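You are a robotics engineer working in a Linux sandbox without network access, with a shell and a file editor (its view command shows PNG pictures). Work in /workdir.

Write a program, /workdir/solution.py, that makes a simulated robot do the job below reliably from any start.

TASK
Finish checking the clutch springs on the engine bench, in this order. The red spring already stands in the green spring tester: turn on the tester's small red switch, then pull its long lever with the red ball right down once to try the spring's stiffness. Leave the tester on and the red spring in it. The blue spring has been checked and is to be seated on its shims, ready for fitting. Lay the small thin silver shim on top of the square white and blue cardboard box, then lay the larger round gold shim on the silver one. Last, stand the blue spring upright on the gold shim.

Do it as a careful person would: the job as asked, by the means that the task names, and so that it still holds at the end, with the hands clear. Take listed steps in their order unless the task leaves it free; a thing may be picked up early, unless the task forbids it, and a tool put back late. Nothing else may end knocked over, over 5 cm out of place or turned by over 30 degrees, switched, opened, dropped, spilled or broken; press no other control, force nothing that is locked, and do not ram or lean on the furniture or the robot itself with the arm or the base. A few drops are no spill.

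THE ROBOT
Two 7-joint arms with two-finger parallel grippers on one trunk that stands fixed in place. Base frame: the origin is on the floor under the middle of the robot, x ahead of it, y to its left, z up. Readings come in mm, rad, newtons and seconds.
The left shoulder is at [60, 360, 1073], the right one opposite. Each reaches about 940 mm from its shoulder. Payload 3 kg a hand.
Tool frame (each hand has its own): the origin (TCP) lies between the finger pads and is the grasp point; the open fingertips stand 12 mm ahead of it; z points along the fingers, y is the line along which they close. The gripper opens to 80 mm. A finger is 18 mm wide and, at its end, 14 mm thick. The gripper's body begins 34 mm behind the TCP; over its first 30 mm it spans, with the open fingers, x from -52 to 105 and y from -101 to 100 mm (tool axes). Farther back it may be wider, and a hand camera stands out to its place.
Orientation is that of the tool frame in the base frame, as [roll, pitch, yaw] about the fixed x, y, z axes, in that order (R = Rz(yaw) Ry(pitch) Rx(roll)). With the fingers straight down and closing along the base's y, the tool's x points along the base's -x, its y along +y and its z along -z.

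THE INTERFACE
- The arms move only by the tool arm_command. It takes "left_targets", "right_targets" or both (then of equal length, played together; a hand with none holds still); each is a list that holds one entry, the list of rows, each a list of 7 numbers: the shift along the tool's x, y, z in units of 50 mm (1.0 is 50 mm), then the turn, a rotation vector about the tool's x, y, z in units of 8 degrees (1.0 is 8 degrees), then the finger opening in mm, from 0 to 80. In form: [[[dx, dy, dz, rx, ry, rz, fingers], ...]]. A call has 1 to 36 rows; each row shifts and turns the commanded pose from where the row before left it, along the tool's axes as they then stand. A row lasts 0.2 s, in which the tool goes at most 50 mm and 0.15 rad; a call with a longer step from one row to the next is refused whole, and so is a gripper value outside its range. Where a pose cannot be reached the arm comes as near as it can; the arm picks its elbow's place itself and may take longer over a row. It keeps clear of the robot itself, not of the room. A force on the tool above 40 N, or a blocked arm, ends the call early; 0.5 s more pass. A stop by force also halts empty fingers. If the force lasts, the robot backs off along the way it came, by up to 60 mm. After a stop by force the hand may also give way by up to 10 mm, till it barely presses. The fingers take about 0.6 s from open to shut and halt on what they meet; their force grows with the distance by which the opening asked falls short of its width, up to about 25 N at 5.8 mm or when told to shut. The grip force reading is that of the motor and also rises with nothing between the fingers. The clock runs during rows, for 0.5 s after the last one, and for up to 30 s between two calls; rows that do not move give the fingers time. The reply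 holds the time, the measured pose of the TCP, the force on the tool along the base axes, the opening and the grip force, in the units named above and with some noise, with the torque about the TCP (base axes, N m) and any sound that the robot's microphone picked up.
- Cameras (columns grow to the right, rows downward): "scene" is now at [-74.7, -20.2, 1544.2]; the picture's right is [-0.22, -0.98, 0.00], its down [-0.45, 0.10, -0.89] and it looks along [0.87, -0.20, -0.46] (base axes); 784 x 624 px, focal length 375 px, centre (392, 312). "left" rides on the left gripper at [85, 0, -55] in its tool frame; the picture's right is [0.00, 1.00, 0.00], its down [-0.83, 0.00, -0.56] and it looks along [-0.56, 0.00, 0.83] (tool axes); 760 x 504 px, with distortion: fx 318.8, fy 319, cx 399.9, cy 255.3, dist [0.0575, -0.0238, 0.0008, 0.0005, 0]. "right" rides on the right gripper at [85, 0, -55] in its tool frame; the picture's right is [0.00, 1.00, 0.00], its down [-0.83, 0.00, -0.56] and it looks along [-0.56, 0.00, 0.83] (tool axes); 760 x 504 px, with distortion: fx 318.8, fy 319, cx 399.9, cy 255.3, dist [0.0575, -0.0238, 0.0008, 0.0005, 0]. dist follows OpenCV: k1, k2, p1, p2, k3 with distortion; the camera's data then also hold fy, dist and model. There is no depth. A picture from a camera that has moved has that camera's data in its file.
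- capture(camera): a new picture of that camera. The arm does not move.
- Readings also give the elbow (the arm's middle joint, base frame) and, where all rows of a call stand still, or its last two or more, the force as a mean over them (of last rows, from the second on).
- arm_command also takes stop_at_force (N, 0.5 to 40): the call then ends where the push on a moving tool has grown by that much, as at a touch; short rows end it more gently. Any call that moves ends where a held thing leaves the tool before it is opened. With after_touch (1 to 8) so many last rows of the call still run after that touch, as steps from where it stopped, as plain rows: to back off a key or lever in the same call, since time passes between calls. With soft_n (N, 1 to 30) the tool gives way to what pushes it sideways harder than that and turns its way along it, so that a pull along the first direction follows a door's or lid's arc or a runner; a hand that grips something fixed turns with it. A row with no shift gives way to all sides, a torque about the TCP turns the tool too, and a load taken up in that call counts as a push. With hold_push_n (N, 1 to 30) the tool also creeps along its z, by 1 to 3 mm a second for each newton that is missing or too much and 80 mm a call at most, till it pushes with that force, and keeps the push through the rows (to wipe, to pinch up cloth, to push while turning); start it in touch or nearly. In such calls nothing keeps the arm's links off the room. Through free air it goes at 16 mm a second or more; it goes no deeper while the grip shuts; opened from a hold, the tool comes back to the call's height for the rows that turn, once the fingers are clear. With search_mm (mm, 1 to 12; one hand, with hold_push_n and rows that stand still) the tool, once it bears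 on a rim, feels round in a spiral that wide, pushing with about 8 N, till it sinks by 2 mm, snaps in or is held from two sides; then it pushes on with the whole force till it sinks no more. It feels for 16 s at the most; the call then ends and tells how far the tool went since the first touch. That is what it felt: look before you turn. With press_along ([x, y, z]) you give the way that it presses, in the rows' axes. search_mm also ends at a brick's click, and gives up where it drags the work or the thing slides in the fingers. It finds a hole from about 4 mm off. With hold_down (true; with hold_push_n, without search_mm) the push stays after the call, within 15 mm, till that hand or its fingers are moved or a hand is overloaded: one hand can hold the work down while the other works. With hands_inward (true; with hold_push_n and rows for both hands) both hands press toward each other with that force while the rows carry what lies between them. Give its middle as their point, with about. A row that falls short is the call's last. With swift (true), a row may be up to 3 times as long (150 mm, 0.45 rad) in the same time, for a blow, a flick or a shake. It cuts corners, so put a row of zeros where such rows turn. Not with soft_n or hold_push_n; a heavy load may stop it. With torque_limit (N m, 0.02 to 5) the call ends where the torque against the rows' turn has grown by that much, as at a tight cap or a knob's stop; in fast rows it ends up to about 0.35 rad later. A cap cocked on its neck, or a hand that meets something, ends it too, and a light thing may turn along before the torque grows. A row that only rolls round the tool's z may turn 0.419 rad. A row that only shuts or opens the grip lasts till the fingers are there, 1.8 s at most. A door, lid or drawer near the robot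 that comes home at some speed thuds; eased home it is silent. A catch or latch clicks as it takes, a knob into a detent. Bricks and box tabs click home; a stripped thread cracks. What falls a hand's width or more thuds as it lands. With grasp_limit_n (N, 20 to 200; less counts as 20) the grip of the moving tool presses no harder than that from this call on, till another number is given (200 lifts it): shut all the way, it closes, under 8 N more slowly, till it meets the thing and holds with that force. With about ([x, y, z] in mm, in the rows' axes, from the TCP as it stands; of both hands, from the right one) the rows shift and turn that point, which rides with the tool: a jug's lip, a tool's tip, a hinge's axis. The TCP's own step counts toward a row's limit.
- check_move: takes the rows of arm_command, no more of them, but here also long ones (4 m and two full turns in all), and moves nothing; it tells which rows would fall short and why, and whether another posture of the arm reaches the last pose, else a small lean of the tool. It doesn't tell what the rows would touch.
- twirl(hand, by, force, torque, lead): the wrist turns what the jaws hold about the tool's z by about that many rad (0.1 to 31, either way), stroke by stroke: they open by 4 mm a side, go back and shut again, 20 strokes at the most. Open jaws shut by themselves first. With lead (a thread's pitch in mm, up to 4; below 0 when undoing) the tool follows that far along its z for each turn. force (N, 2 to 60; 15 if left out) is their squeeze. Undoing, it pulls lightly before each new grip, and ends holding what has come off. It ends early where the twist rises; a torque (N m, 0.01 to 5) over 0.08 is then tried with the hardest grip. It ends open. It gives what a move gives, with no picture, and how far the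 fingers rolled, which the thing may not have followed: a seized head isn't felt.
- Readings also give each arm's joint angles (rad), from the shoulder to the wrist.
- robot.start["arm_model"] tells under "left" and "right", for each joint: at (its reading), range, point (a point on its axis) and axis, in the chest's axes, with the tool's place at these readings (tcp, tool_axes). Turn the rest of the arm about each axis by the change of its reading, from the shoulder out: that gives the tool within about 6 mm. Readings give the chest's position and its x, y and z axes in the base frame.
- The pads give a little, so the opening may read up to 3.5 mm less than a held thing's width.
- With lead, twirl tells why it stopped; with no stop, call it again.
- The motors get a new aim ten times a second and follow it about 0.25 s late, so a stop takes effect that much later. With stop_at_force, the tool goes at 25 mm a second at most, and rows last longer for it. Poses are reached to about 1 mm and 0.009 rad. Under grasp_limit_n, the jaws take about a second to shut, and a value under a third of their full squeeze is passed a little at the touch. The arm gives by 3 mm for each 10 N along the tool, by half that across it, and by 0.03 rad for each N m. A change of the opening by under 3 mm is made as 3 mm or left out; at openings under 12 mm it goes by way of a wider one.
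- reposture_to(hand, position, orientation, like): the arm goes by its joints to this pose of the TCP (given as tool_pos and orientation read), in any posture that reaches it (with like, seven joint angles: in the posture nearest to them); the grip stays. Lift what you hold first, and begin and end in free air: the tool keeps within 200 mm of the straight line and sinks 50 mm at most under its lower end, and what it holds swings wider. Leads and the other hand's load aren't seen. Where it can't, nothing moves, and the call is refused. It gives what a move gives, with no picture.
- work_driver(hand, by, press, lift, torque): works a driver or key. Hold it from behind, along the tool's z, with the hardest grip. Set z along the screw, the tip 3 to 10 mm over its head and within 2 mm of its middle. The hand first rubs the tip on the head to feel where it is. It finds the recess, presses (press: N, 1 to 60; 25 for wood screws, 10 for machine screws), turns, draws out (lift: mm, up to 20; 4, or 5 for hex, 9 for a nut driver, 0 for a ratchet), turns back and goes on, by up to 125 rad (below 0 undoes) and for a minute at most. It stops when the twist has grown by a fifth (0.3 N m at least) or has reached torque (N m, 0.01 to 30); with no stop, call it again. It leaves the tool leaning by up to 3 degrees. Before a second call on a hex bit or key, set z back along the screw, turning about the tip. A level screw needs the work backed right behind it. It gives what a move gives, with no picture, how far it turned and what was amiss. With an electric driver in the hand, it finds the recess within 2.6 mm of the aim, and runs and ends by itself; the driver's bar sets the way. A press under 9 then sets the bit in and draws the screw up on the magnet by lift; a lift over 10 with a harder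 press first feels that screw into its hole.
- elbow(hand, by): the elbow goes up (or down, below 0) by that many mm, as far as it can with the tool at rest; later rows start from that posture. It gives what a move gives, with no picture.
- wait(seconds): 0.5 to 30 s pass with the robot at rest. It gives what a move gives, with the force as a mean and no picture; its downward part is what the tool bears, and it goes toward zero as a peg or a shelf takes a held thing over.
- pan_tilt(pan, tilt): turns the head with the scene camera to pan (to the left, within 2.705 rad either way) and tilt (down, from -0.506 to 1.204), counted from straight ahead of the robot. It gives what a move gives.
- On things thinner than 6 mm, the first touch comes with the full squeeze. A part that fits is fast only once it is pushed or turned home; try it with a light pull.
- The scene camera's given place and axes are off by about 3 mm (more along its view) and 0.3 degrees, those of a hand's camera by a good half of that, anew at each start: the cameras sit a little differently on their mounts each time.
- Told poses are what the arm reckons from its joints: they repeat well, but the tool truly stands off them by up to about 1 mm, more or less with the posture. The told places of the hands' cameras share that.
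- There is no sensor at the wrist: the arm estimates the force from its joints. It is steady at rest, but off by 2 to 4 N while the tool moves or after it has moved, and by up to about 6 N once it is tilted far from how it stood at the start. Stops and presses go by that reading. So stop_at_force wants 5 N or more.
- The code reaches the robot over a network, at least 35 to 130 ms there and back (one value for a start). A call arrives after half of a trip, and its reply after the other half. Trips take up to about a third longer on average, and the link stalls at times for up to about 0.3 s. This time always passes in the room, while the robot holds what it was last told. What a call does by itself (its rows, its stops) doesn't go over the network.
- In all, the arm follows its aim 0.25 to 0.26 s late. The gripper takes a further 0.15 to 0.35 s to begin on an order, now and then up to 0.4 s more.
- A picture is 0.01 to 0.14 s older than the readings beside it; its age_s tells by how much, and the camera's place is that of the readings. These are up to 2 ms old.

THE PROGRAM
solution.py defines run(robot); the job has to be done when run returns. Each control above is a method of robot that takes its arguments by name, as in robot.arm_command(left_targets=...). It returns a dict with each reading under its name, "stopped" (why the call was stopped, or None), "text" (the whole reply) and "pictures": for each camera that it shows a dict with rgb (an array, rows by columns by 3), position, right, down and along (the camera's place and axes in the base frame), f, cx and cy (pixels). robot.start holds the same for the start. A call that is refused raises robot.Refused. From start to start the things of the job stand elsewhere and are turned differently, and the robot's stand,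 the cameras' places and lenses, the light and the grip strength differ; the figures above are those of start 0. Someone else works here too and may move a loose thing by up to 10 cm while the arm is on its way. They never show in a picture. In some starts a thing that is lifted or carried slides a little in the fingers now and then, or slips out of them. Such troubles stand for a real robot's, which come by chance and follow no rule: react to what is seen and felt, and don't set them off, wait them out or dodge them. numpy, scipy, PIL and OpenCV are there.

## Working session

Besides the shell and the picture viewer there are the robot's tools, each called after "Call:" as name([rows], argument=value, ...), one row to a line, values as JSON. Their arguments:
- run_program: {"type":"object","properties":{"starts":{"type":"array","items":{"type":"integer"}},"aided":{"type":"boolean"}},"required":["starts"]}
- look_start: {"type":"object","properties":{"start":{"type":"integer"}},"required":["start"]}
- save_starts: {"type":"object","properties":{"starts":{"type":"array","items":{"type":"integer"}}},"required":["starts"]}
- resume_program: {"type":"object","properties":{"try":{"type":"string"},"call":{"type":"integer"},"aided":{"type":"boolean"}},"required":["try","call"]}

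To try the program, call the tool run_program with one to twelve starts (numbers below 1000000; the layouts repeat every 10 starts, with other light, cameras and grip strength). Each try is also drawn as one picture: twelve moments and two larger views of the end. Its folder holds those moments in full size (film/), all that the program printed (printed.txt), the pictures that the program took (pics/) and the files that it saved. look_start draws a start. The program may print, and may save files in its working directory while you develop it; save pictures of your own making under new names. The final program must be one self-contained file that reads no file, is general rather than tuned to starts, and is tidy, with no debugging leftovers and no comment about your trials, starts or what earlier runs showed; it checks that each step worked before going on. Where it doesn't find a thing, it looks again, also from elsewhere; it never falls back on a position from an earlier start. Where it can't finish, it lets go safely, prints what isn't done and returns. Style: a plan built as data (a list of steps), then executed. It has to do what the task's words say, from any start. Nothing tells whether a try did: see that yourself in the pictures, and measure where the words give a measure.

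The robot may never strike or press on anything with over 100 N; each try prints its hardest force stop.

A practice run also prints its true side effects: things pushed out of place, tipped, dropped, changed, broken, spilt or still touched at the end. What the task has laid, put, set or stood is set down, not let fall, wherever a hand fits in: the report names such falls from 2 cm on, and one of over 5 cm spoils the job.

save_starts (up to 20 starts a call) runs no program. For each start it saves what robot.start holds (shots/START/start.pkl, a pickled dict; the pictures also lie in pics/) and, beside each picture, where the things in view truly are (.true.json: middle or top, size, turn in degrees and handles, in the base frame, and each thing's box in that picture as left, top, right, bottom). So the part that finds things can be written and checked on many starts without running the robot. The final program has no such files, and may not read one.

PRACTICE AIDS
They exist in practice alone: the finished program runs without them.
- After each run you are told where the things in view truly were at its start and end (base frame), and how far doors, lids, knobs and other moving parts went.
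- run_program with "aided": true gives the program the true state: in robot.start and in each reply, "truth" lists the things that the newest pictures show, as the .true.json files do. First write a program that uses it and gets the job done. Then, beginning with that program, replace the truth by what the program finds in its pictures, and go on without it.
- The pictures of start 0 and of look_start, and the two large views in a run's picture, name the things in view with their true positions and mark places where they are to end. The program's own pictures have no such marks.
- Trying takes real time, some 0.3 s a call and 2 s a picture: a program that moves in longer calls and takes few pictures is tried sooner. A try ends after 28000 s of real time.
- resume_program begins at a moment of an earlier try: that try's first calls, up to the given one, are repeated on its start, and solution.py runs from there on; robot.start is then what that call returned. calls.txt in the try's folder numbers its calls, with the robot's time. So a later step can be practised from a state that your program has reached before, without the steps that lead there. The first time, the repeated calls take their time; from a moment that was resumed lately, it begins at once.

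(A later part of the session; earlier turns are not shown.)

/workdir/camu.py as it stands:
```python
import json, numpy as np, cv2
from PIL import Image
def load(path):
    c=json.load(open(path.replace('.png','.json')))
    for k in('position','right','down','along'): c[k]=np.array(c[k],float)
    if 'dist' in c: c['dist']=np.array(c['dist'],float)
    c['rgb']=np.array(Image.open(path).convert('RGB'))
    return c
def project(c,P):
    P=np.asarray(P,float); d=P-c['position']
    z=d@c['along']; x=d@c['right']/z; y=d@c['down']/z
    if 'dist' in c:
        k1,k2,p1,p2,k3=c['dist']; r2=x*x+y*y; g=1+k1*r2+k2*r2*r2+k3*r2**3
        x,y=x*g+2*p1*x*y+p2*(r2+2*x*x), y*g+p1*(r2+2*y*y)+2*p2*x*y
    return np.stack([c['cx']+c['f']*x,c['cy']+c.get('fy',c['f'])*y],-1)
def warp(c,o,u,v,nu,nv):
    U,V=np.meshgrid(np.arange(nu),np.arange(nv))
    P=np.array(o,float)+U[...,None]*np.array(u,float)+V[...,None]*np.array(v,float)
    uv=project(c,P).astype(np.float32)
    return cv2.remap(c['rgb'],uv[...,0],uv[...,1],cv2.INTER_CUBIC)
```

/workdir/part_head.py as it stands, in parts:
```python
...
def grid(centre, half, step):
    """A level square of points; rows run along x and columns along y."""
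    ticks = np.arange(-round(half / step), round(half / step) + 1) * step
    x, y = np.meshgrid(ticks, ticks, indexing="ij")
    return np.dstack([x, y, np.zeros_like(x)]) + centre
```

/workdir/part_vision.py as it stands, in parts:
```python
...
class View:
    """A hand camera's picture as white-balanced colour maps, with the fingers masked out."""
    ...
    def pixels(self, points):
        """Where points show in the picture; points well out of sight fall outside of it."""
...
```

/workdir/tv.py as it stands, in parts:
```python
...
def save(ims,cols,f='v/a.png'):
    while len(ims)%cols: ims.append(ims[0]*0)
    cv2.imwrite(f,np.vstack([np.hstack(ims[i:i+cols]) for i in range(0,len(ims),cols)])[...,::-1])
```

```bash
cd /workdir && cat part_vision.py; cat tv.py; cat t_slide.py
```

```text
# ------------------------------------------------------------------ seeing

def ramp(value, low, high):
    return np.clip((value - low) / (high - low), 0, 1).astype(np.float32)


def disc(diameter):
    size = 2 * int(diameter / 2) + 1
    return cv2.getStructuringElement(cv2.MORPH_ELLIPSE, (size, size))


class View:
    """A hand camera's picture as white-balanced colour maps, with the fingers masked out."""

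    def __init__(self, picture, tcp, tool, width):
        self.picture = picture
        self.eye = np.array(picture["position"], float)
        self.axes = np.array([picture[key] for key in ("right", "down", "along")], float)
        rgb = cv2.GaussianBlur(picture["rgb"].astype(np.float32), (0, 0), 0.7) + 1
        top = rgb.max(axis=2)
        greys = rgb[(top > 50) & (top < 245) & (rgb.min(axis=2) > 0.7 * top)]
        if len(greys):
            rgb /= np.median(greys / greys.mean(axis=1, keepdims=True), axis=0)
        r, g, b = rgb.transpose(2, 0, 1)
        self.light = np.log(rgb.min(axis=2) + 15)
        self.blueness = (b - r) / (b + r + 12) * (b > g)
        yellowness = (np.minimum(r, g) - b) / np.minimum(g + b + 12, 3 * np.maximum(280 - b, 25))
        self.colours = {
            "blue": ramp(self.blueness, 0.10, 0.22),
            "yellow": ramp(yellowness, 0.06, 0.13) * (r - g < 0.6 * (r - b)),
            "red": ramp((r - np.maximum(g, b)) / (r + g + 12), 0.15, 0.33),
            "green": ramp((g - np.maximum(r, b)) / (g + r + 12), 0.04, 0.10),
        }
        self.colours["grey"] = 1 - ramp(np.ptp(rgb, axis=2) / (top + 20), 0.12, 0.25)
        fingers = []
        for side in (-1, 1):
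            tip = corners((-10, 10, side * (width / 2 - 1), side * (width / 2 + 16)), -8, 13)
            root = corners((-13, 13, side * (width / 2 + 2), side * (width / 2 + 30)), -40)
            fingers.append(tcp + np.vstack([tip, root]) @ tool.T)
        self.clear = 1 - self.cover(fingers)

    def pixels(self, points):
        """Where points show in the picture; points well out of sight fall outside of it."""
        camera = self.picture
        local = (points - self.eye) @ self.axes.T
        depth = np.maximum(local[..., 2], np.hypot(local[..., 0], local[..., 1]) / 1.7 + 1e-6)
        x, y = local[..., 0] / depth, local[..., 1] / depth
        k1, k2, p1, p2, k3 = camera.get("dist", np.zeros(5))
        r2 = x * x + y * y
        gain = 1 + r2 * (k1 + r2 * (k2 + r2 * k3))
        u = x * gain + 2 * p1 * x * y + p2 * (r2 + 2 * x * x)
        v = y * gain + 2 * p2 * x * y + p1 * (r2 + 2 * y * y)
        return np.stack([camera["cx"] + camera["f"] * u,
                         camera["cy"] + camera.get("fy", camera["f"]) * v], axis=-1).astype(np.float32)

    def sample(self, points, *maps):
        """The values that maps of the picture have at a grid of points."""
        where = self.pixels(points)
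        return [cv2.remap(values, where, None, cv2.INTER_LINEAR) for values in maps]

    def cover(self, shapes, window=None, wire=0.0):
        """How much of each pixel of a window (left, top, width, height) some shapes cover.

        A shape is the points of a convex solid or, with a wire thickness, of a bent wire.
        """
        left, top, width, height = window or (0, 0, *self.light.shape[::-1])
        fine = 3 if window else 1
        canvas = np.zeros((height * fine, width * fine), np.uint8)
        for points in shapes:
            path = np.round(((self.pixels(points) - (left, top) + 0.5) * fine - 0.5) * 16).astype(np.int32)
            if wire:
                thickness = int(np.ceil(wire * fine * self.scale(points.mean(axis=0))))
                cv2.polylines(canvas, [path], False, 255, thickness, cv2.LINE_8, 4)
            else:
                cv2.fillConvexPoly(canvas, cv2.convexHull(path), 255, cv2.LINE_8, 4)
        return cv2.resize(canvas, (width, height), interpolation=cv2.INTER_AREA).astype(np.float32) / 255

    def scale(self, point):
        """Pixels per mm at a point."""
        return self.picture["f"] / max((point - self.eye) @ self.axes[2], 40.0)

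    def sees(self, point):
        return self.sample(point[None, None], self.clear)[0].item() > 0.5

    def slopes(self, points, step):
        """The slope of the log brightness per mm over a level grid, as complex numbers."""
        light, clear = self.sample(points, self.light, self.clear)
        clear = cv2.erode((clear > 0.99).astype(np.float32), disc(7))
        dx, dy = (slope - 0.7 * cv2.GaussianBlur(slope * clear, (0, 0), 3 / step)
                  for slope in np.gradient(cv2.GaussianBlur(light, (0, 0), 0.6 / step ** 0.5 + 0.4), step))
        return (dx + 1j * dy) * clear, clear


def peaks(scores, spacing, least, count):
    """Indices of the highest local maxima."""
    tops = np.argwhere((scores >= cv2.dilate(scores, disc(spacing))) & (scores > least))
    return sorted(map(tuple, tops), key=lambda index: -scores[index])[:count]


def match_layout(views, layers, centre, half, yaws, step):
    """Finds a pattern of rectangles; layers are (feature, height, [(rectangle, weight)])."""
    reach = max(np.hypot(*corners(rect, 0)[:, :2].T).max() for _, _, parts in layers for rect, _ in parts)
    pattern_points = grid(np.zeros(3), reach + step, step)
    margin = len(pattern_points) // 2
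    points = grid(at(centre, BENCH), (round(half / step) + margin) * step, step)
    found = []
    for feature, height, _ in layers:
        total = weight = 1e-6
        for view in views:
            values, clear = view.sample(points + height * UP, feature(view), view.clear)
            clear = clear / np.linalg.norm(points - view.eye, axis=2) ** 2 * 1e5
            total, weight = total + values * clear, weight + clear
        found.append((total / weight).astype(np.float32))
    best = (-1.0, None)
    for yaw in yaws:
        local = pattern_points @ turn("z", yaw)
        scores = 0
        for values, (_, _, parts) in zip(found, layers):
            shapes = [(ramp(-outside(rect, local), -step / 2, step / 2), w) for rect, w in parts]
            support = np.max([shape for shape, _ in shapes], axis=0)
            pattern = sum(shape * w for shape, w in shapes)
            pattern = pattern - support * pattern.sum() / support.sum()
            mean, square = (cv2.matchTemplate(v, support, cv2.TM_CCORR) for v in (values, values ** 2))
            spread = np.maximum(square - mean ** 2 / support.sum(), 0) + 0.002 * support.sum()
            scores = scores + cv2.matchTemplate(values, pattern, cv2.TM_CCORR) / np.sqrt(spread * (pattern ** 2).sum())
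        row, column = np.unravel_index(scores.argmax(), scores.shape)
        if scores[row, column] / len(layers) > best[0]:
            best = (scores[row, column] / len(layers), Place(points[row + margin, column + margin], yaw))
    return best


def find_layout(views, layers, centre, half, yaws, least):
    """A coarse search for a pattern, then a fine one; None if it is not there."""
    _, place = match_layout(views, layers, centre, half, yaws, 4.0)
    score, place = match_layout(views, layers, place.origin, 8, place.yaw + np.arange(-4, 4.1, 0.5), 1.0)
    return place if score > least else None


def blue(view):
    return view.colours["blue"]


def green(view):
    return view.colours["green"]


def red(view):
    return view.colours["red"]


def ink(view):
    """Thin dark strokes, as of print."""
    width = 7 * view.picture["f"] / (view.eye[2] - BENCH - BOX.height)
    strokes = cv2.morphologyEx(view.light, cv2.MORPH_BLACKHAT, disc(width))
    return cv2.GaussianBlur(ramp(strokes, 0.05, 0.4), (0, 0), width / 4)


BOX_LAYOUT = [
    (blue, BOX.height, [(BOX_TOP, 0), (BOX_BAND, 1), (BOX_BRAND, 0.4)]),
    (ink, BOX.height, [((-48, 82, -82, 82), 0), (BOX_BRAND, 0.7)] + [(rect, 1) for rect in BOX_TEXT]),
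]
TESTER_LAYOUT = [
    (green, TESTER_BASE_HEIGHT - 4, [((0, 90, -50, 150), 0), ((0, 90, -30, 130), 1)]),
    (green, 3.0, [((-20, 15, -15, 115), 0), ((0, 15, -15, 115), 1)]),
    (red, SWITCH[2], [((-50, 25, -35, 35), 0), ((-24, 3, -10, 10), 1)]),
]


def fit_outline(views, masks, shapes, start, strides, wire=0.0):
    """Fits shapes(parameters) to a (colour, known) pair of masks in each view.

    Returns the parameters and the mean overlap, from 0 to 1.
    """
    start, patches = np.array(start, float), []
    points = np.vstack(shapes(start))
    for view, (colour, known) in zip(views, masks):
        where, margin = view.pixels(points), 12 * view.scale(points.mean(axis=0))
        left, top = np.maximum(where.min(axis=0) - margin, 0).astype(int)
        right, bottom = np.minimum(where.max(axis=0) + margin, known.shape[::-1]).astype(int)
        if right > left and bottom > top:
            window, known = (left, top, right - left, bottom - top), known[top:bottom, left:right]
            if (view.cover([points], window) * known).sum() > 0.35 * cv2.contourArea(cv2.convexHull(where)):
                patches.append((view, window, known, colour[top:bottom, left:right] * known))
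    if not patches:
        return start, 0.0

    def mismatch(offsets):
        posed, overlaps = shapes(start + offsets * strides), []
        for view, window, known, colour in patches:
            cover = view.cover(posed, window, wire) * known
            shared = np.minimum(cover, colour).sum()
            overlaps.append(shared / (cover.sum() + colour.sum() - shared + 1e-6))
        return -np.mean(overlaps)

    simplex = np.vstack([np.zeros(len(start)), np.eye(len(start))])
    best = minimize(mismatch, simplex[0], method="Nelder-Mead",
                    options={"initial_simplex": simplex, "xatol": 0.05, "fatol": 2e-3, "maxfev": 200})
    return start + best.x * strides, -best.fun


def roundness(slopes, clear, radius, step):
    """How well edges run round a circle about each point, and how much of that circle is seen."""
    points = grid(np.zeros(3), radius + 3, step)
    angle = np.arctan2(points[..., 1], points[..., 0])
    ring = np.exp(-0.5 * ((np.linalg.norm(points, axis=2) - radius) / (0.3 + step / 2)) ** 2)
    ring /= ring.sum()
    strength, direction = edge_strength(slopes), np.angle(slopes)
    total = sum(share * cv2.filter2D(strength * wave(order * direction), -1, ring * wave(order * angle))
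                for order, share in ((2, 0.3), (4, 0.4), (6, 0.3)) for wave in (np.cos, np.sin))
    seen = cv2.filter2D(clear, -1, ring)
    return total / np.maximum(seen, 0.7), seen


def edge_strength(slopes):
    return np.abs(slopes) ** 2 / (np.abs(slopes) ** 2 + 0.02 ** 2)


def spread(values, radius):
    """The mean over a disc about each point."""
    kernel = disc(2 * radius).astype(np.float32)
    return cv2.filter2D(values, -1, kernel / kernel.sum())


def find_shims(views, shim, support, centre, half, mirroring=False):
    """Sightings of a shim that lies at a height, the best first.

    A shim is known by its round edges and, unless it mirrors something held over it, by its colour.
    """
    step = 0.5 if half < 100 else 1.0
    points = grid(at(centre, support + shim.height), half + shim.radius + 8, step)
    maps = []
    for view in views:
        slopes, clear = view.slopes(points, step)
        score, seen = roundness(slopes, clear, shim.radius, step)
        colour = np.float32(1) if mirroring else spread(view.sample(points, view.colours[shim.colour])[0], shim.radius / step)
        if shim is GOLD:
            score = (score + roundness(slopes, clear, GOLD_HOLE, step)[0]) / 2 * ramp(colour, 0.15, 0.6)
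        else:
            label = ramp(spread(edge_strength(slopes), SILVER_LABEL / step), 0.25, 0.6)
            score = score * (0.7 + 0.3 * label) * ramp(colour, 0.6, 0.95)
        maps.append(score * ramp(seen, 0.4, 0.6))
    scores = np.max(maps, axis=0).astype(np.float32)
    return [Sighting(points[index] - UP * shim.height / 2, UP, scores[index])
            for index in peaks(scores, 30 / step, 0.2, 12)]


def box_blues(box, eye):
    """The blue parts of the box that face a camera, as solids with a margin."""
    top, rects = BOX.height, [BOX_BAND, BOX_BRAND, (85, 85, -85, 85), (-85, 85, 85, 85), (-85, 85, -85, -85)]
    parts = [corners(np.add(rect, (-4, 4, -4, 4)), top) for rect in rects]
    parts += [corners((side * 82, side * 89, -89, 89), 0, top) for side in (-1, 1)
              if side * to_local(box, eye)[0] > 80]
    return [to_base(box, part) for part in parts]


def unconfused(view, box):
    """Where in a view neither the fingers nor the blue of the box can be mixed up with the spring."""
    return view.clear * (1 - view.cover(box_blues(box, view.eye))) if box else view.clear


def filled_blue(view, known, near):
    """The blue of a view with the gaps between coils filled in."""
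    wire = ramp(view.blueness, 0.05, 0.15) * known
    reach = 9 * view.scale(near)
    swollen = cv2.distanceTransform((wire < 0.5).astype(np.uint8), cv2.DIST_L2, 5) < reach
    return np.maximum(wire, cv2.distanceTransform(swollen.astype(np.uint8), cv2.DIST_L2, 5) > reach + 1)


def find_springs(views, support, centre, half, box):
    """Rough sightings of the spring, standing or lying at a height, by its outline, the best first."""
    knowns = [unconfused(view, box) for view in views]
    masks = [(filled_blue(view, known, at(centre, support + 25)), known) for view, known in zip(views, knowns)]
    sightings = []
    for height, yaws in ((SPRING.height / 2, [None]), (SPRING.radius, [0, 60, 120])):
        points = grid(at(centre, support + height), half + 30, 3.0)
        total, weight = 0.0, 0.5
        for view, pair in zip(views, masks):
            colour, known = view.sample(points, *pair)
            total, weight = total + colour * known, weight + known
        blobs = spread(total / weight, 4) - spread(total / weight, 14)
        for index, yaw in product(peaks(blobs, 14, 0.12, 3 if half < 100 else 8), yaws):
            def posed(p):
                return at(p, support + height), UP if yaw is None else heading(p[2])
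            start = [*points[index][:2]] + ([] if yaw is None else [yaw])
            best, overlap = fit_outline(views, masks, lambda p: [cylinder(*posed(p), SPRING.radius, SPRING.height - 2)],
                                        start, np.array([4, 4, 20])[:len(start)])
            sightings.append(Sighting(*posed(best), overlap))
    return sorted(sightings, key=lambda sighting: -sighting.score)


def fit_coils(view, box, posed, strides):
    """Fits the spring's wire to a near view; posed(offsets) gives its centre and axis."""
    known = unconfused(view, box)
    centre, axis = posed(np.zeros(len(strides)))
    inside = view.cover([cylinder(centre, axis, SPRING.radius, SPRING.height)]) * known > 0.5
    if not inside.any():
        return Sighting(centre, axis, 0.0)
    level = max(np.percentile(view.blueness[inside], 80), 0.1)
    masks = [(ramp(view.blueness, 0.3 * level, 0.8 * level), known)]

    def coils(p):
        middle, along = posed(p[1:])
        rise = np.linspace(-0.5, 0.5, 73)[:, None]
        return [circle(middle + 47 * rise * along, along, 11.1, np.radians(p[0]) + 12 * np.pi * rise)]

    fits = [fit_outline([view], masks, coils, [phase] + [0] * len(strides), np.array([40, *strides]), 2.3)
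            for phase in range(0, 360, 60)]
    best, overlap = max(fits, key=lambda fit: fit[1])
    return Sighting(*posed(best[1:]), overlap)


def refine_spring(view, box, rough):
    """Sharpens a rough sighting of the spring at rest."""
    if rough.axis[2] > 0.5:
        return fit_coils(view, box, lambda p: (rough.centre + at(p, 0), UP), [2, 2])
    return fit_coils(view, box, lambda p: (rough.centre + at(p, 0), turn("z", p[2]) @ rough.axis), [2, 2, 6])


def square_up(view, place):
    """The tester's yaw, sharpened by the direction of the level edges of its base."""
    points = grid(to_base(place, [35, 50, TESTER_BASE_HEIGHT]), 95, 1.0)
    slopes, _ = view.slopes(points, 1.0)
    weight = edge_strength(slopes) ** 2 * (outside((-35, 80, -36, 136), to_local(place, points)) < 0)
    yaw = place.yaw
    for window in (8, 6, 4, 4, 4, 4):
        off = (np.degrees(np.angle(slopes)) - yaw + 45) % 90 - 45
        yaw += np.average(off, weights=weight * np.exp(-0.5 * (off / window) ** 2) + 1e-12)
    return yaw


def fit_switch(view, tester):
    """The tester's origin and the angle of the switch's blade (clockwise from upright) in a near view."""
    def knob(p):
        place = Place(tester.origin + at(p, 0), tester.yaw)
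        blade = corners((-24, -6, -4, 4), -11, 11) @ turn("x", p[2]).T
        return [to_base(place, SWITCH + part) for part in (blade, cylinder([-3, 0, 0], heading(0), 11, 6))]

    fits = [fit_outline([view], [(red(view), view.clear)], knob, [0, 0, angle], np.array([3, 3, 15]))
            for angle in (-45, 0, 45)]
    best, overlap = max(fits, key=lambda fit: fit[1])
    return tester.origin + at(best, 0), best[2], overlap


def shows_figures(view, tester):
    """Whether anything is written on the tester's display."""
    y, z = np.meshgrid(np.arange(34, 104, 0.5), np.arange(15, 30, 0.5))
    light, = view.sample(to_base(tester, np.dstack([0 * y, y, z])), view.light)
    strokes = cv2.morphologyEx(light, cv2.MORPH_BLACKHAT, np.ones((1, 15), np.uint8))
    return np.percentile(strokes, 98) > 0.15


def shows_ball(view, centre):
    """Whether the lever's ball is at this point."""
    sight = (centre - view.eye) / np.linalg.norm(centre - view.eye)

    def ball(p):
        return [cylinder(centre + p @ view.axes[:2], sight, BALL_RADIUS, 0)]

    offset, overlap = fit_outline([view], [(red(view), view.clear)], ball, [0, 0], np.array([3, 3]))
    return overlap > 0.6 and np.linalg.norm(offset) < 15


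def clutter_map(views, points, step):
    """How surely there is an edge at each point of a level grid, which a bare top does not have."""
    total, weight = 0.0, 1e-6
    for view in views:
        slopes, clear = view.slopes(points, step)
        total, weight = total + ramp(np.abs(slopes), 0.025, 0.06), weight + clear
    return np.where(weight > 0.5, total / weight, 0.2).astype(np.float32)
exec(open('part_head.py').read()+open('part_vision.py').read())
import glob,pickle
from camu import load
def views(d):
    fs=sorted(f for f in glob.glob(d+'/pics/*.png') if '/000_' not in f); P=pickle.load(open(d+'/poses.pkl','rb'))
    return lambda n: View(load(fs[n-1]),*P[n-1])
def crop(v,p,r=60,size=480):
    u,w=v.pixels(np.array(p,float)[None])[0].astype(int)
    im=cv2.copyMakeBorder(v.picture['rgb'],r,r,r,r,cv2.BORDER_CONSTANT)[w:w+2*r,u:u+2*r]
    return cv2.resize(im,(size,size),interpolation=cv2.INTER_CUBIC)
def save(ims,cols,f='v/a.png'):
    while len(ims)%cols: ims.append(ims[0]*0)
    cv2.imwrite(f,np.vstack([np.hstack(ims[i:i+cols]) for i in range(0,len(ims),cols)])[...,::-1])
from tv import *
import time
np.set_printoptions(precision=1, suppress=True, linewidth=200)
ims=[]
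for s in (3,8,10):
    d=f'runs/019_start{s}'; V=views(d); P=pickle.load(open(d+'/poses.pkl','rb'))
    for n,dd,t,box in pickle.load(open(d+'/x.pkl','rb')):
        v=V(n); tcp,R,w=P[n-1]; box=Place(*box); true=np.array(t['centre'])+12.5*UP; c0=tcp+2*UP
        t0=time.time(); out=[]
        for z in (0,10,20,30):
            f=fit_coils(v,box,lambda p:(c0-z*UP+at(R@at(p,0),0),UP),[4,1]); out.append(f)
        b=max(out,key=lambda f:f.score)
        print(s,'slid %4.1f'%(c0-true)[2],' '.join('%.2f'%f.score for f in out),'best',round((c0-b.centre)[2]),'xerr',(R.T@at(b.centre-true,0))[:2],'%.1fs'%(time.time()-t0))
        ims.append(cv2.resize(v.picture['rgb'][230:504,280:520],None,fx=1,fy=1))
save(ims,6)
```

```bash
cd /workdir && ls shots shots/0 shots/0/pics runs && python3 - <<'E'
import json,glob
f=glob.glob('shots/0/**/*scene*.true.json',recursive=True)[0]
d=json.load(open(f))
for t in (d if isinstance(d,list) else d.get('things',d)):
    print(json.dumps(t)[:330])
E
```

```text
runs:
002_start0
003_start0
004_start0
005_start0
006_start0
007_start0
008_start0
009_start1
009_start10
009_start2
009_start3
009_start4
009_start5
009_start6
009_start7
009_start8
009_start9
010_start1
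011_start11
011_start12
011_start16
012_start21
012_start26
013_start1
013_start21
014_start1
014_start26
015_start31
015_start32
015_start36
016_start32
017_start2
018_start32
019_start10
019_start3
019_start8

shots:
0
1
10
11
12
13
14
15
16
17
18
19
2
3
4
5
6
7
8
9

shots/0:
pics
start.pkl

shots/0/pics:
000_left.json
000_left.png
000_left.true.json
000_right.json
000_right.png
000_right.true.json
000_scene.json
000_scene.png
000_scene.true.json
{"name": "spring tester switch", "centre": [718.0, -220.0, 902.0], "handles": [[712.0, -220.0, 902.0]], "moves": "turns", "axis": [1.0, 0.0, 0.0], "pivot": [730.0, -220.0, 902.0], "now": 0.0, "shut_open": [0.0, 90.0], "box": [396, 382, 405, 393]}
{"name": "spring tester lever", "centre": [822.0, -215.0, 1183.0], "handles": [[793.0, -215.0, 1293.0]], "moves": "turns", "axis": [0.0, -1.0, 0.0], "pivot": [850.0, -215.0, 1080.0], "now": -0.0, "shut_open": [0.0, 80.0], "box": [384, 232, 399, 313]}
{"name": "2.00 mm valve shim", "centre": [636.0, 173.0, 881.0], "size": [24.0, 24.0, 2.0], "yaw": -163.0, "tilt": 0, "foot_top_z": [880.0, 882.0], "box": [240, 435, 251, 443]}
{"name": "clutch kit box", "centre": [691.0, -5.0, 905.0], "size": [170.0, 170.0, 50.0], "yaw": 118.0, "tilt": 0, "foot_top_z": [880.0, 930.0], "box": [273, 369, 368, 448]}
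{"name": "ride height shim", "centre": [533.0, -55.0, 883.0], "size": [39.0, 39.0, 6.0], "yaw": 40.0, "tilt": 0, "foot_top_z": [880.0, 886.0], "box": [339, 448, 357, 464]}
{"name": "clutch spring", "centre": [513.0, -182.0, 892.0], "size": [25.0, 25.0, 25.0], "yaw": -101.0, "tilt": 0, "foot_top_z": [880.0, 905.0], "handles": [[513.0, -182.0, 896.0]], "box": [400, 443, 411, 456]}
```

```bash
cd /workdir && python3 - <<'E'
import json,glob
names={}
for s in range(10):
    T={}
    for f in glob.glob(f'shots/{s}/pics/*.true.json')+glob.glob(f'shots/{s+10}/pics/*.true.json'):
        if f.startswith(f'shots/{s}/'):
            d=json.load(open(f))
            for t in (d if isinstance(d,list) else d.get('things',d)):
                T[t['name']]=t
    print(s,'; '.join('%s %s'%(n[:14],[round(x) for x in t['centre'][:2]]) for n,t in T.items() if 'lever' not in n))
E
ls runs/015_start32 runs/015_start32/pics | head -80; cat runs/015_start32/calls.txt | sed -n 100,140p | cut -c1-200
```

```text
0 spring tester  [718, -220]; 2.00 mm valve  [636, 173]; clutch kit box [691, -5]; ride height sh [533, -55]; clutch spring [513, -182]
1 spring tester  [718, -170]; 2.00 mm valve  [660, -137]; clutch kit box [685, 92]; ride height sh [482, 155]; clutch spring [475, -101]
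2 spring tester  [768, -170]; 2.00 mm valve  [642, 123]; clutch kit box [786, 119]; ride height sh [680, 421]; clutch spring [530, -69]
3 spring tester  [718, -170]; 2.00 mm valve  [605, 195]; clutch kit box [752, 109]; ride height sh [646, 377]; clutch spring [587, -89]
4 spring tester  [718, -170]; 2.00 mm valve  [613, 188]; clutch kit box [795, 71]; ride height sh [484, 99]; clutch spring [685, -94]
5 spring tester  [718, -120]; 2.00 mm valve  [598, 126]; clutch kit box [792, 260]; ride height sh [640, 467]; clutch spring [509, 53]
6 spring tester  [768, -120]; 2.00 mm valve  [540, 45]; clutch kit box [730, 227]; ride height sh [589, 257]; clutch spring [598, -11]
7 spring tester  [768, -170]; 2.00 mm valve  [692, 130]; clutch kit box [850, 256]; ride height sh [718, 194]; clutch spring [620, -95]
8 spring tester  [718, -220]; 2.00 mm valve  [588, 105]; clutch kit box [781, 56]; ride height sh [658, 229]; clutch spring [654, -162]
9 spring tester  [718, -120]; 2.00 mm valve  [519, 94]; clutch kit box [752, 304]; ride height sh [622, 76]; clutch spring [645, -43]
runs/015_start32:
calls.txt
film
film.png
pics
poses.pkl
printed.txt
solution.py
trace.txt

runs/015_start32/pics:
000_left.json
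000_left.png
000_right.json
000_right.png
000_scene.json
000_scene.png
005_right.json
005_right.png
007_right.json
007_right.png
010_right.json
010_right.png
012_right.json
012_right.png
023_right.json
023_right.png
027_right.json
027_right.png
060_right.json
060_right.png
067_left.json
067_left.png
069_left.json
069_left.png
072_left.json
072_left.png
075_left.json
075_left.png
077_left.json
077_left.png
086_left.json
086_left.png
094_left.json
094_left.png
096_left.json
096_left.png
099_left.json
099_left.png
108_left.json
108_left.png
110_left.json
110_left.png
119_left.json
119_left.png
127_left.json
127_left.png
129_left.json
129_left.png
131_left.json
131_left.png
140_left.json
140_left.png
143_left.json
143_left.png
145_left.json
145_left.png
157_left.json
157_left.png
172_left.json
172_left.png
174_left.json
174_left.png
181_left.json
181_left.png
188_left.json
188_left.png
100 184.6 s arm_command
101 185.6 s arm_command
102 185.6 s capture
103 189.3 s arm_command
104 189.4 s capture
105 192.6 s arm_command
106 192.6 s capture
107 193.8 s arm_command
108 196.4 s arm_command
109 197.9 s arm_command
110 198.9 s arm_command
111 201.2 s arm_command
112 202.5 s arm_command
113 204.9 s arm_command
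114 205.0 s capture
115 207.8 s arm_command
116 207.9 s capture
117 210.6 s arm_command
118 210.7 s capture
119 211.9 s arm_command
120 214.5 s arm_command
121 216.3 s arm_command
122 217.3 s arm_command
123 221.7 s arm_command
124 222.5 s arm_command
125 223.7 s arm_command
126 226.2 s arm_command
127 227.6 s arm_command
128 229.4 s arm_command
129 229.4 s capture
130 233.2 s arm_command
131 235.4 s arm_command
132 237.3 s arm_command
133 238.2 s arm_command
134 242.0 s arm_command
135 242.8 s arm_command
136 243.5 s arm_command
137 246.0 s arm_command
138 247.4 s arm_command
139 249.2 s arm_command
140 251.1 s arm_command
```

View /workdir/start0/pics/000_scene.png

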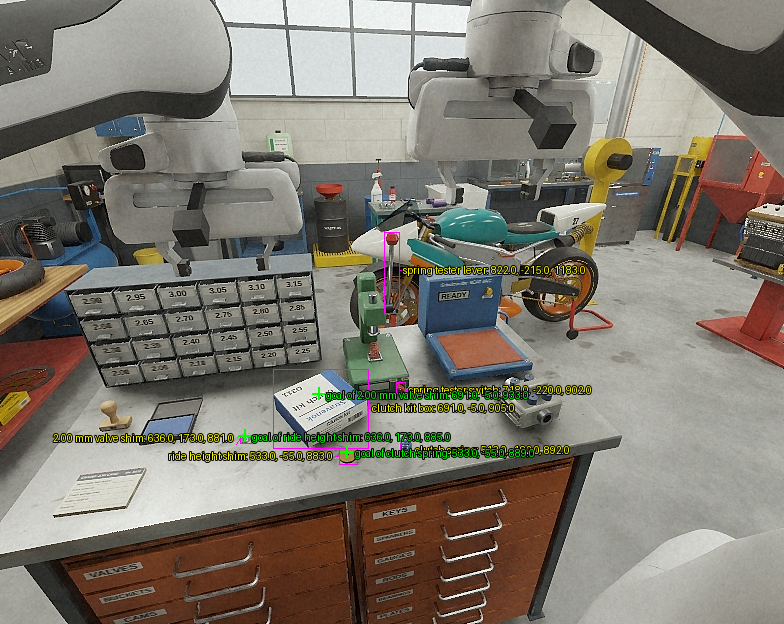

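```bash
cd /workdir && cat data.py && cat camu.py && python3 - <<'E'
from tv import *
import json
ims=[]
for s in range(10):
    p=load(f'shots/{s}/pics/000_scene.png')
    v=View(p,np.array([0,0,3000.]),np.eye(3),80)
    pts=grid(np.array([660,120,880.]),380,2.0)[::-1,::-1][70:330]
    im=cv2.remap(p['rgb'],v.pixels(pts),None,cv2.INTER_CUBIC)
    cv2.putText(im,str(s),(5,25),0,0.8,(255,255,0),2)
    ims.append(im)
save(ims,4)
E
```

```text
import pickle,glob,numpy as np
from camu import load
def runpics(d):
    L=[e for e in pickle.load(open(d+'/log.pkl','rb')) if e[0]=='pic']
    fs=sorted(f for f in glob.glob(d+'/pics/*.png') if '/000_' not in f)
    return [dict(file=f,tag=e[1],side=e[2],truth={t['name']:t for t in e[4] if not (t['name'] in('clutch spring','upper coils') and t['centre'][1]<-60 and t['centre'][0]>815)},tcp=np.array(e[5]),rpy=e[6],width=e[7]) for f,e in zip(fs,L)]
ALL={s:runpics(f'runs/009_start{s}') for s in range(1,11)}
import json, numpy as np, cv2
from PIL import Image
def load(path):
    c=json.load(open(path.replace('.png','.json')))
    for k in('position','right','down','along'): c[k]=np.array(c[k],float)
    if 'dist' in c: c['dist']=np.array(c['dist'],float)
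    c['rgb']=np.array(Image.open(path).convert('RGB'))
    return c
def project(c,P):
    P=np.asarray(P,float); d=P-c['position']
    z=d@c['along']; x=d@c['right']/z; y=d@c['down']/z
    if 'dist' in c:
        k1,k2,p1,p2,k3=c['dist']; r2=x*x+y*y; g=1+k1*r2+k2*r2*r2+k3*r2**3
        x,y=x*g+2*p1*x*y+p2*(r2+2*x*x), y*g+p1*(r2+2*y*y)+2*p2*x*y
    return np.stack([c['cx']+c['f']*x,c['cy']+c.get('fy',c['f'])*y],-1)
def warp(c,o,u,v,nu,nv):
    U,V=np.meshgrid(np.arange(nu),np.arange(nv))
    P=np.array(o,float)+U[...,None]*np.array(u,float)+V[...,None]*np.array(v,float)
    uv=project(c,P).astype(np.float32)
    return cv2.remap(c['rgb'],uv[...,0],uv[...,1],cv2.INTER_CUBIC)
```

View /workdir/v/a.png

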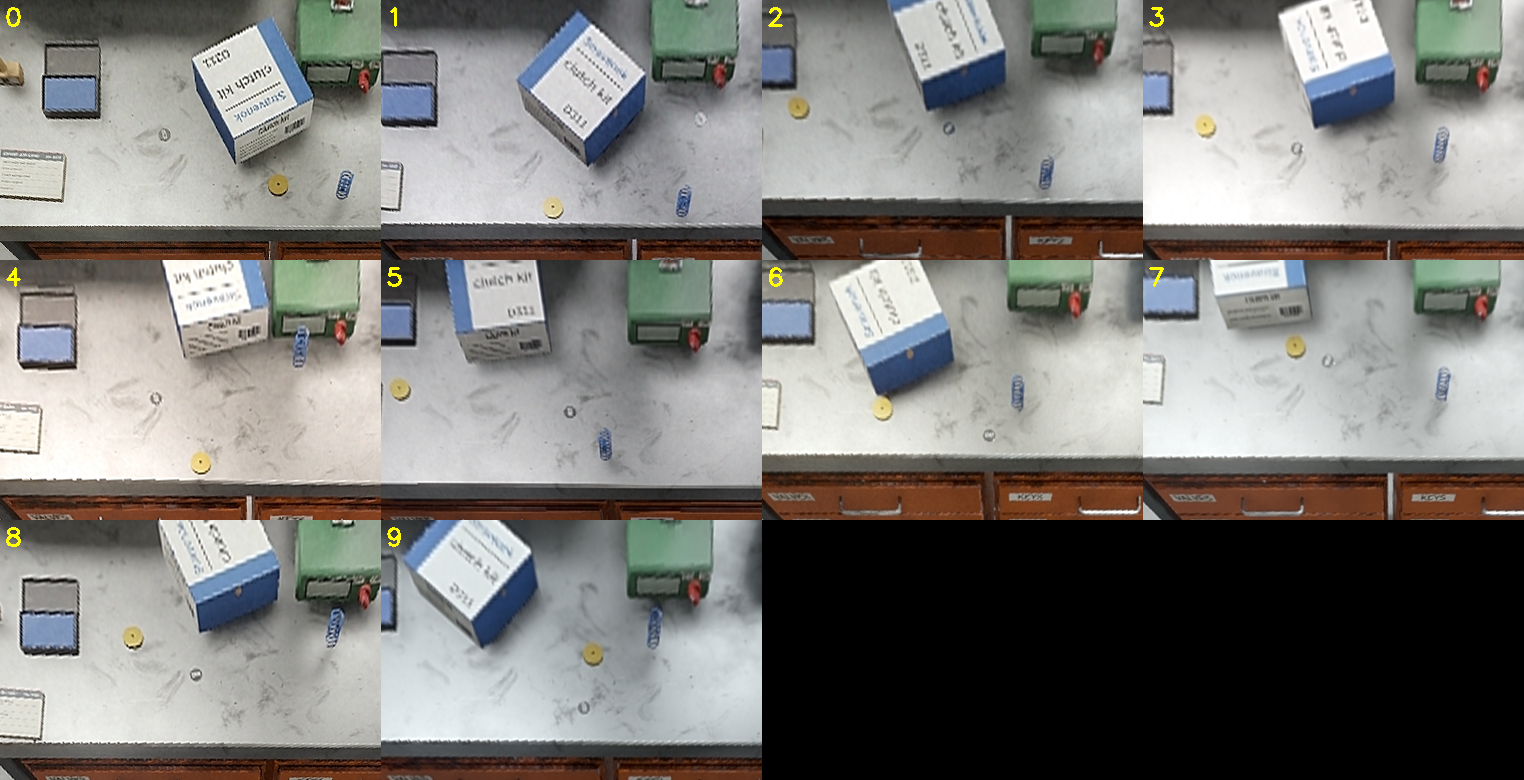

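```bash
cd /workdir && cp part_job2.py old_job2_a.py && cat ex5.py | head -50; grep -n "plan_grasp\|find_things\|find_layout\|measure" runs/015_start32/trace.txt | cut -c1-160
```

```text
def run(robot):
    b=Bot(robot); h='left'
    def st(c='left'):
        b.cap(c)
        print('    ',[(t['name'][-12:],t['centre'],t.get('tilt')) for t in b.tr if any(k in t['name'] for k in('shim','clutch','coils'))])
        snd=[l for l in b.last['text'].split('\n') if not l.startswith(('left_','right_','t:','chest','head','right joints','left joints'))]
        if snd: print('    TEXT',snd)
        return {t['name']:np.array(t['centre']) for t in b.tr if t['centre'][0]<800}
    R=tool_R(0,0)
    b.go('right',[350,-420,1350],R)
    box=np.array([691,-5,930.])
    for name,p,w,zg,zp,yaw in (('2.00 mm valve shim',[636,173],38,None,930,30),('ride height shim',[533,-55],54,None,932,0),('clutch spring',[513,-182],50,903,938,-30)):
        R=tool_R(yaw,0)
        b.go(h,[*p,1020],R,w=w); T=st(); p=T[name][:2]
        b.go(h,[*p,955],R); T=st(); p=T[name][:2]
        if zg is None:
            b.go(h,[*p,897],R,step=15)
            b.go(h,[*p,886],R,step=1,stop_at_force=5)
        else: b.go(h,[*p,zg],R,step=15)
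        z0=b.pose(h)[0][2]
        st()
        b.grip(h,0,1); st()
        b.go(h,[*p,z0+30],R,step=10); st()
        b.go(h,[*p,z0+90],R,step=20)
        b.go(h,[*box[:2],z0+90],R,step=25); st()
        b.go(h,[*box[:2],z0+zp-880+4],R,step=10); st()
        b.go(h,[*box[:2],z0+zp-880-6],R,step=0.7,stop_at_force=5); st()
        b.grip(h,w,2); st()
        b.go(h,[*box[:2],1020],R,step=15); st()
    st('scene')
1:find_layout  -> P([ 783. -171.  880.] 1.5)
2:measure P([ 783. -171.  880.] 0.4) -> True
5:find_layout  -> P([791. 120. 880.] 202.5)
10:find_things  -> None
13:plan_grasp silver shim view11 -> [643.4 123.6 893.9   7.9  15.    0. ]
18:find_layout  -> P([794. 119. 880.] 205.0)
30:plan_grasp gold shim view15 -> [682.4 422.1 893.9   5.7  15.    0. ]
35:STOP [682.5 422.3 910.2] stopped in row 2 (left hand): the held thing left the tool; the commanded pose is now the measured one
38:plan_grasp gold shim view17 -> [681.6 424.3 893.9   5.9  15.    0. ]
56:plan_grasp blue spring view21 -> [530.7 -68.8 903.  -12.3  15.    0. ]
61:STOP [658.4  12.3 975.1] stopped in row 8 (left hand): the held thing left the tool; the commanded pose is now the measured one
72:plan_grasp blue spring view24 -> [574.6  -7.3 903.  -12.6  15.    0. ]
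92:plan_grasp blue spring view27 -> [619.9 282.9 903.   -7.8  15.    0. ]
```

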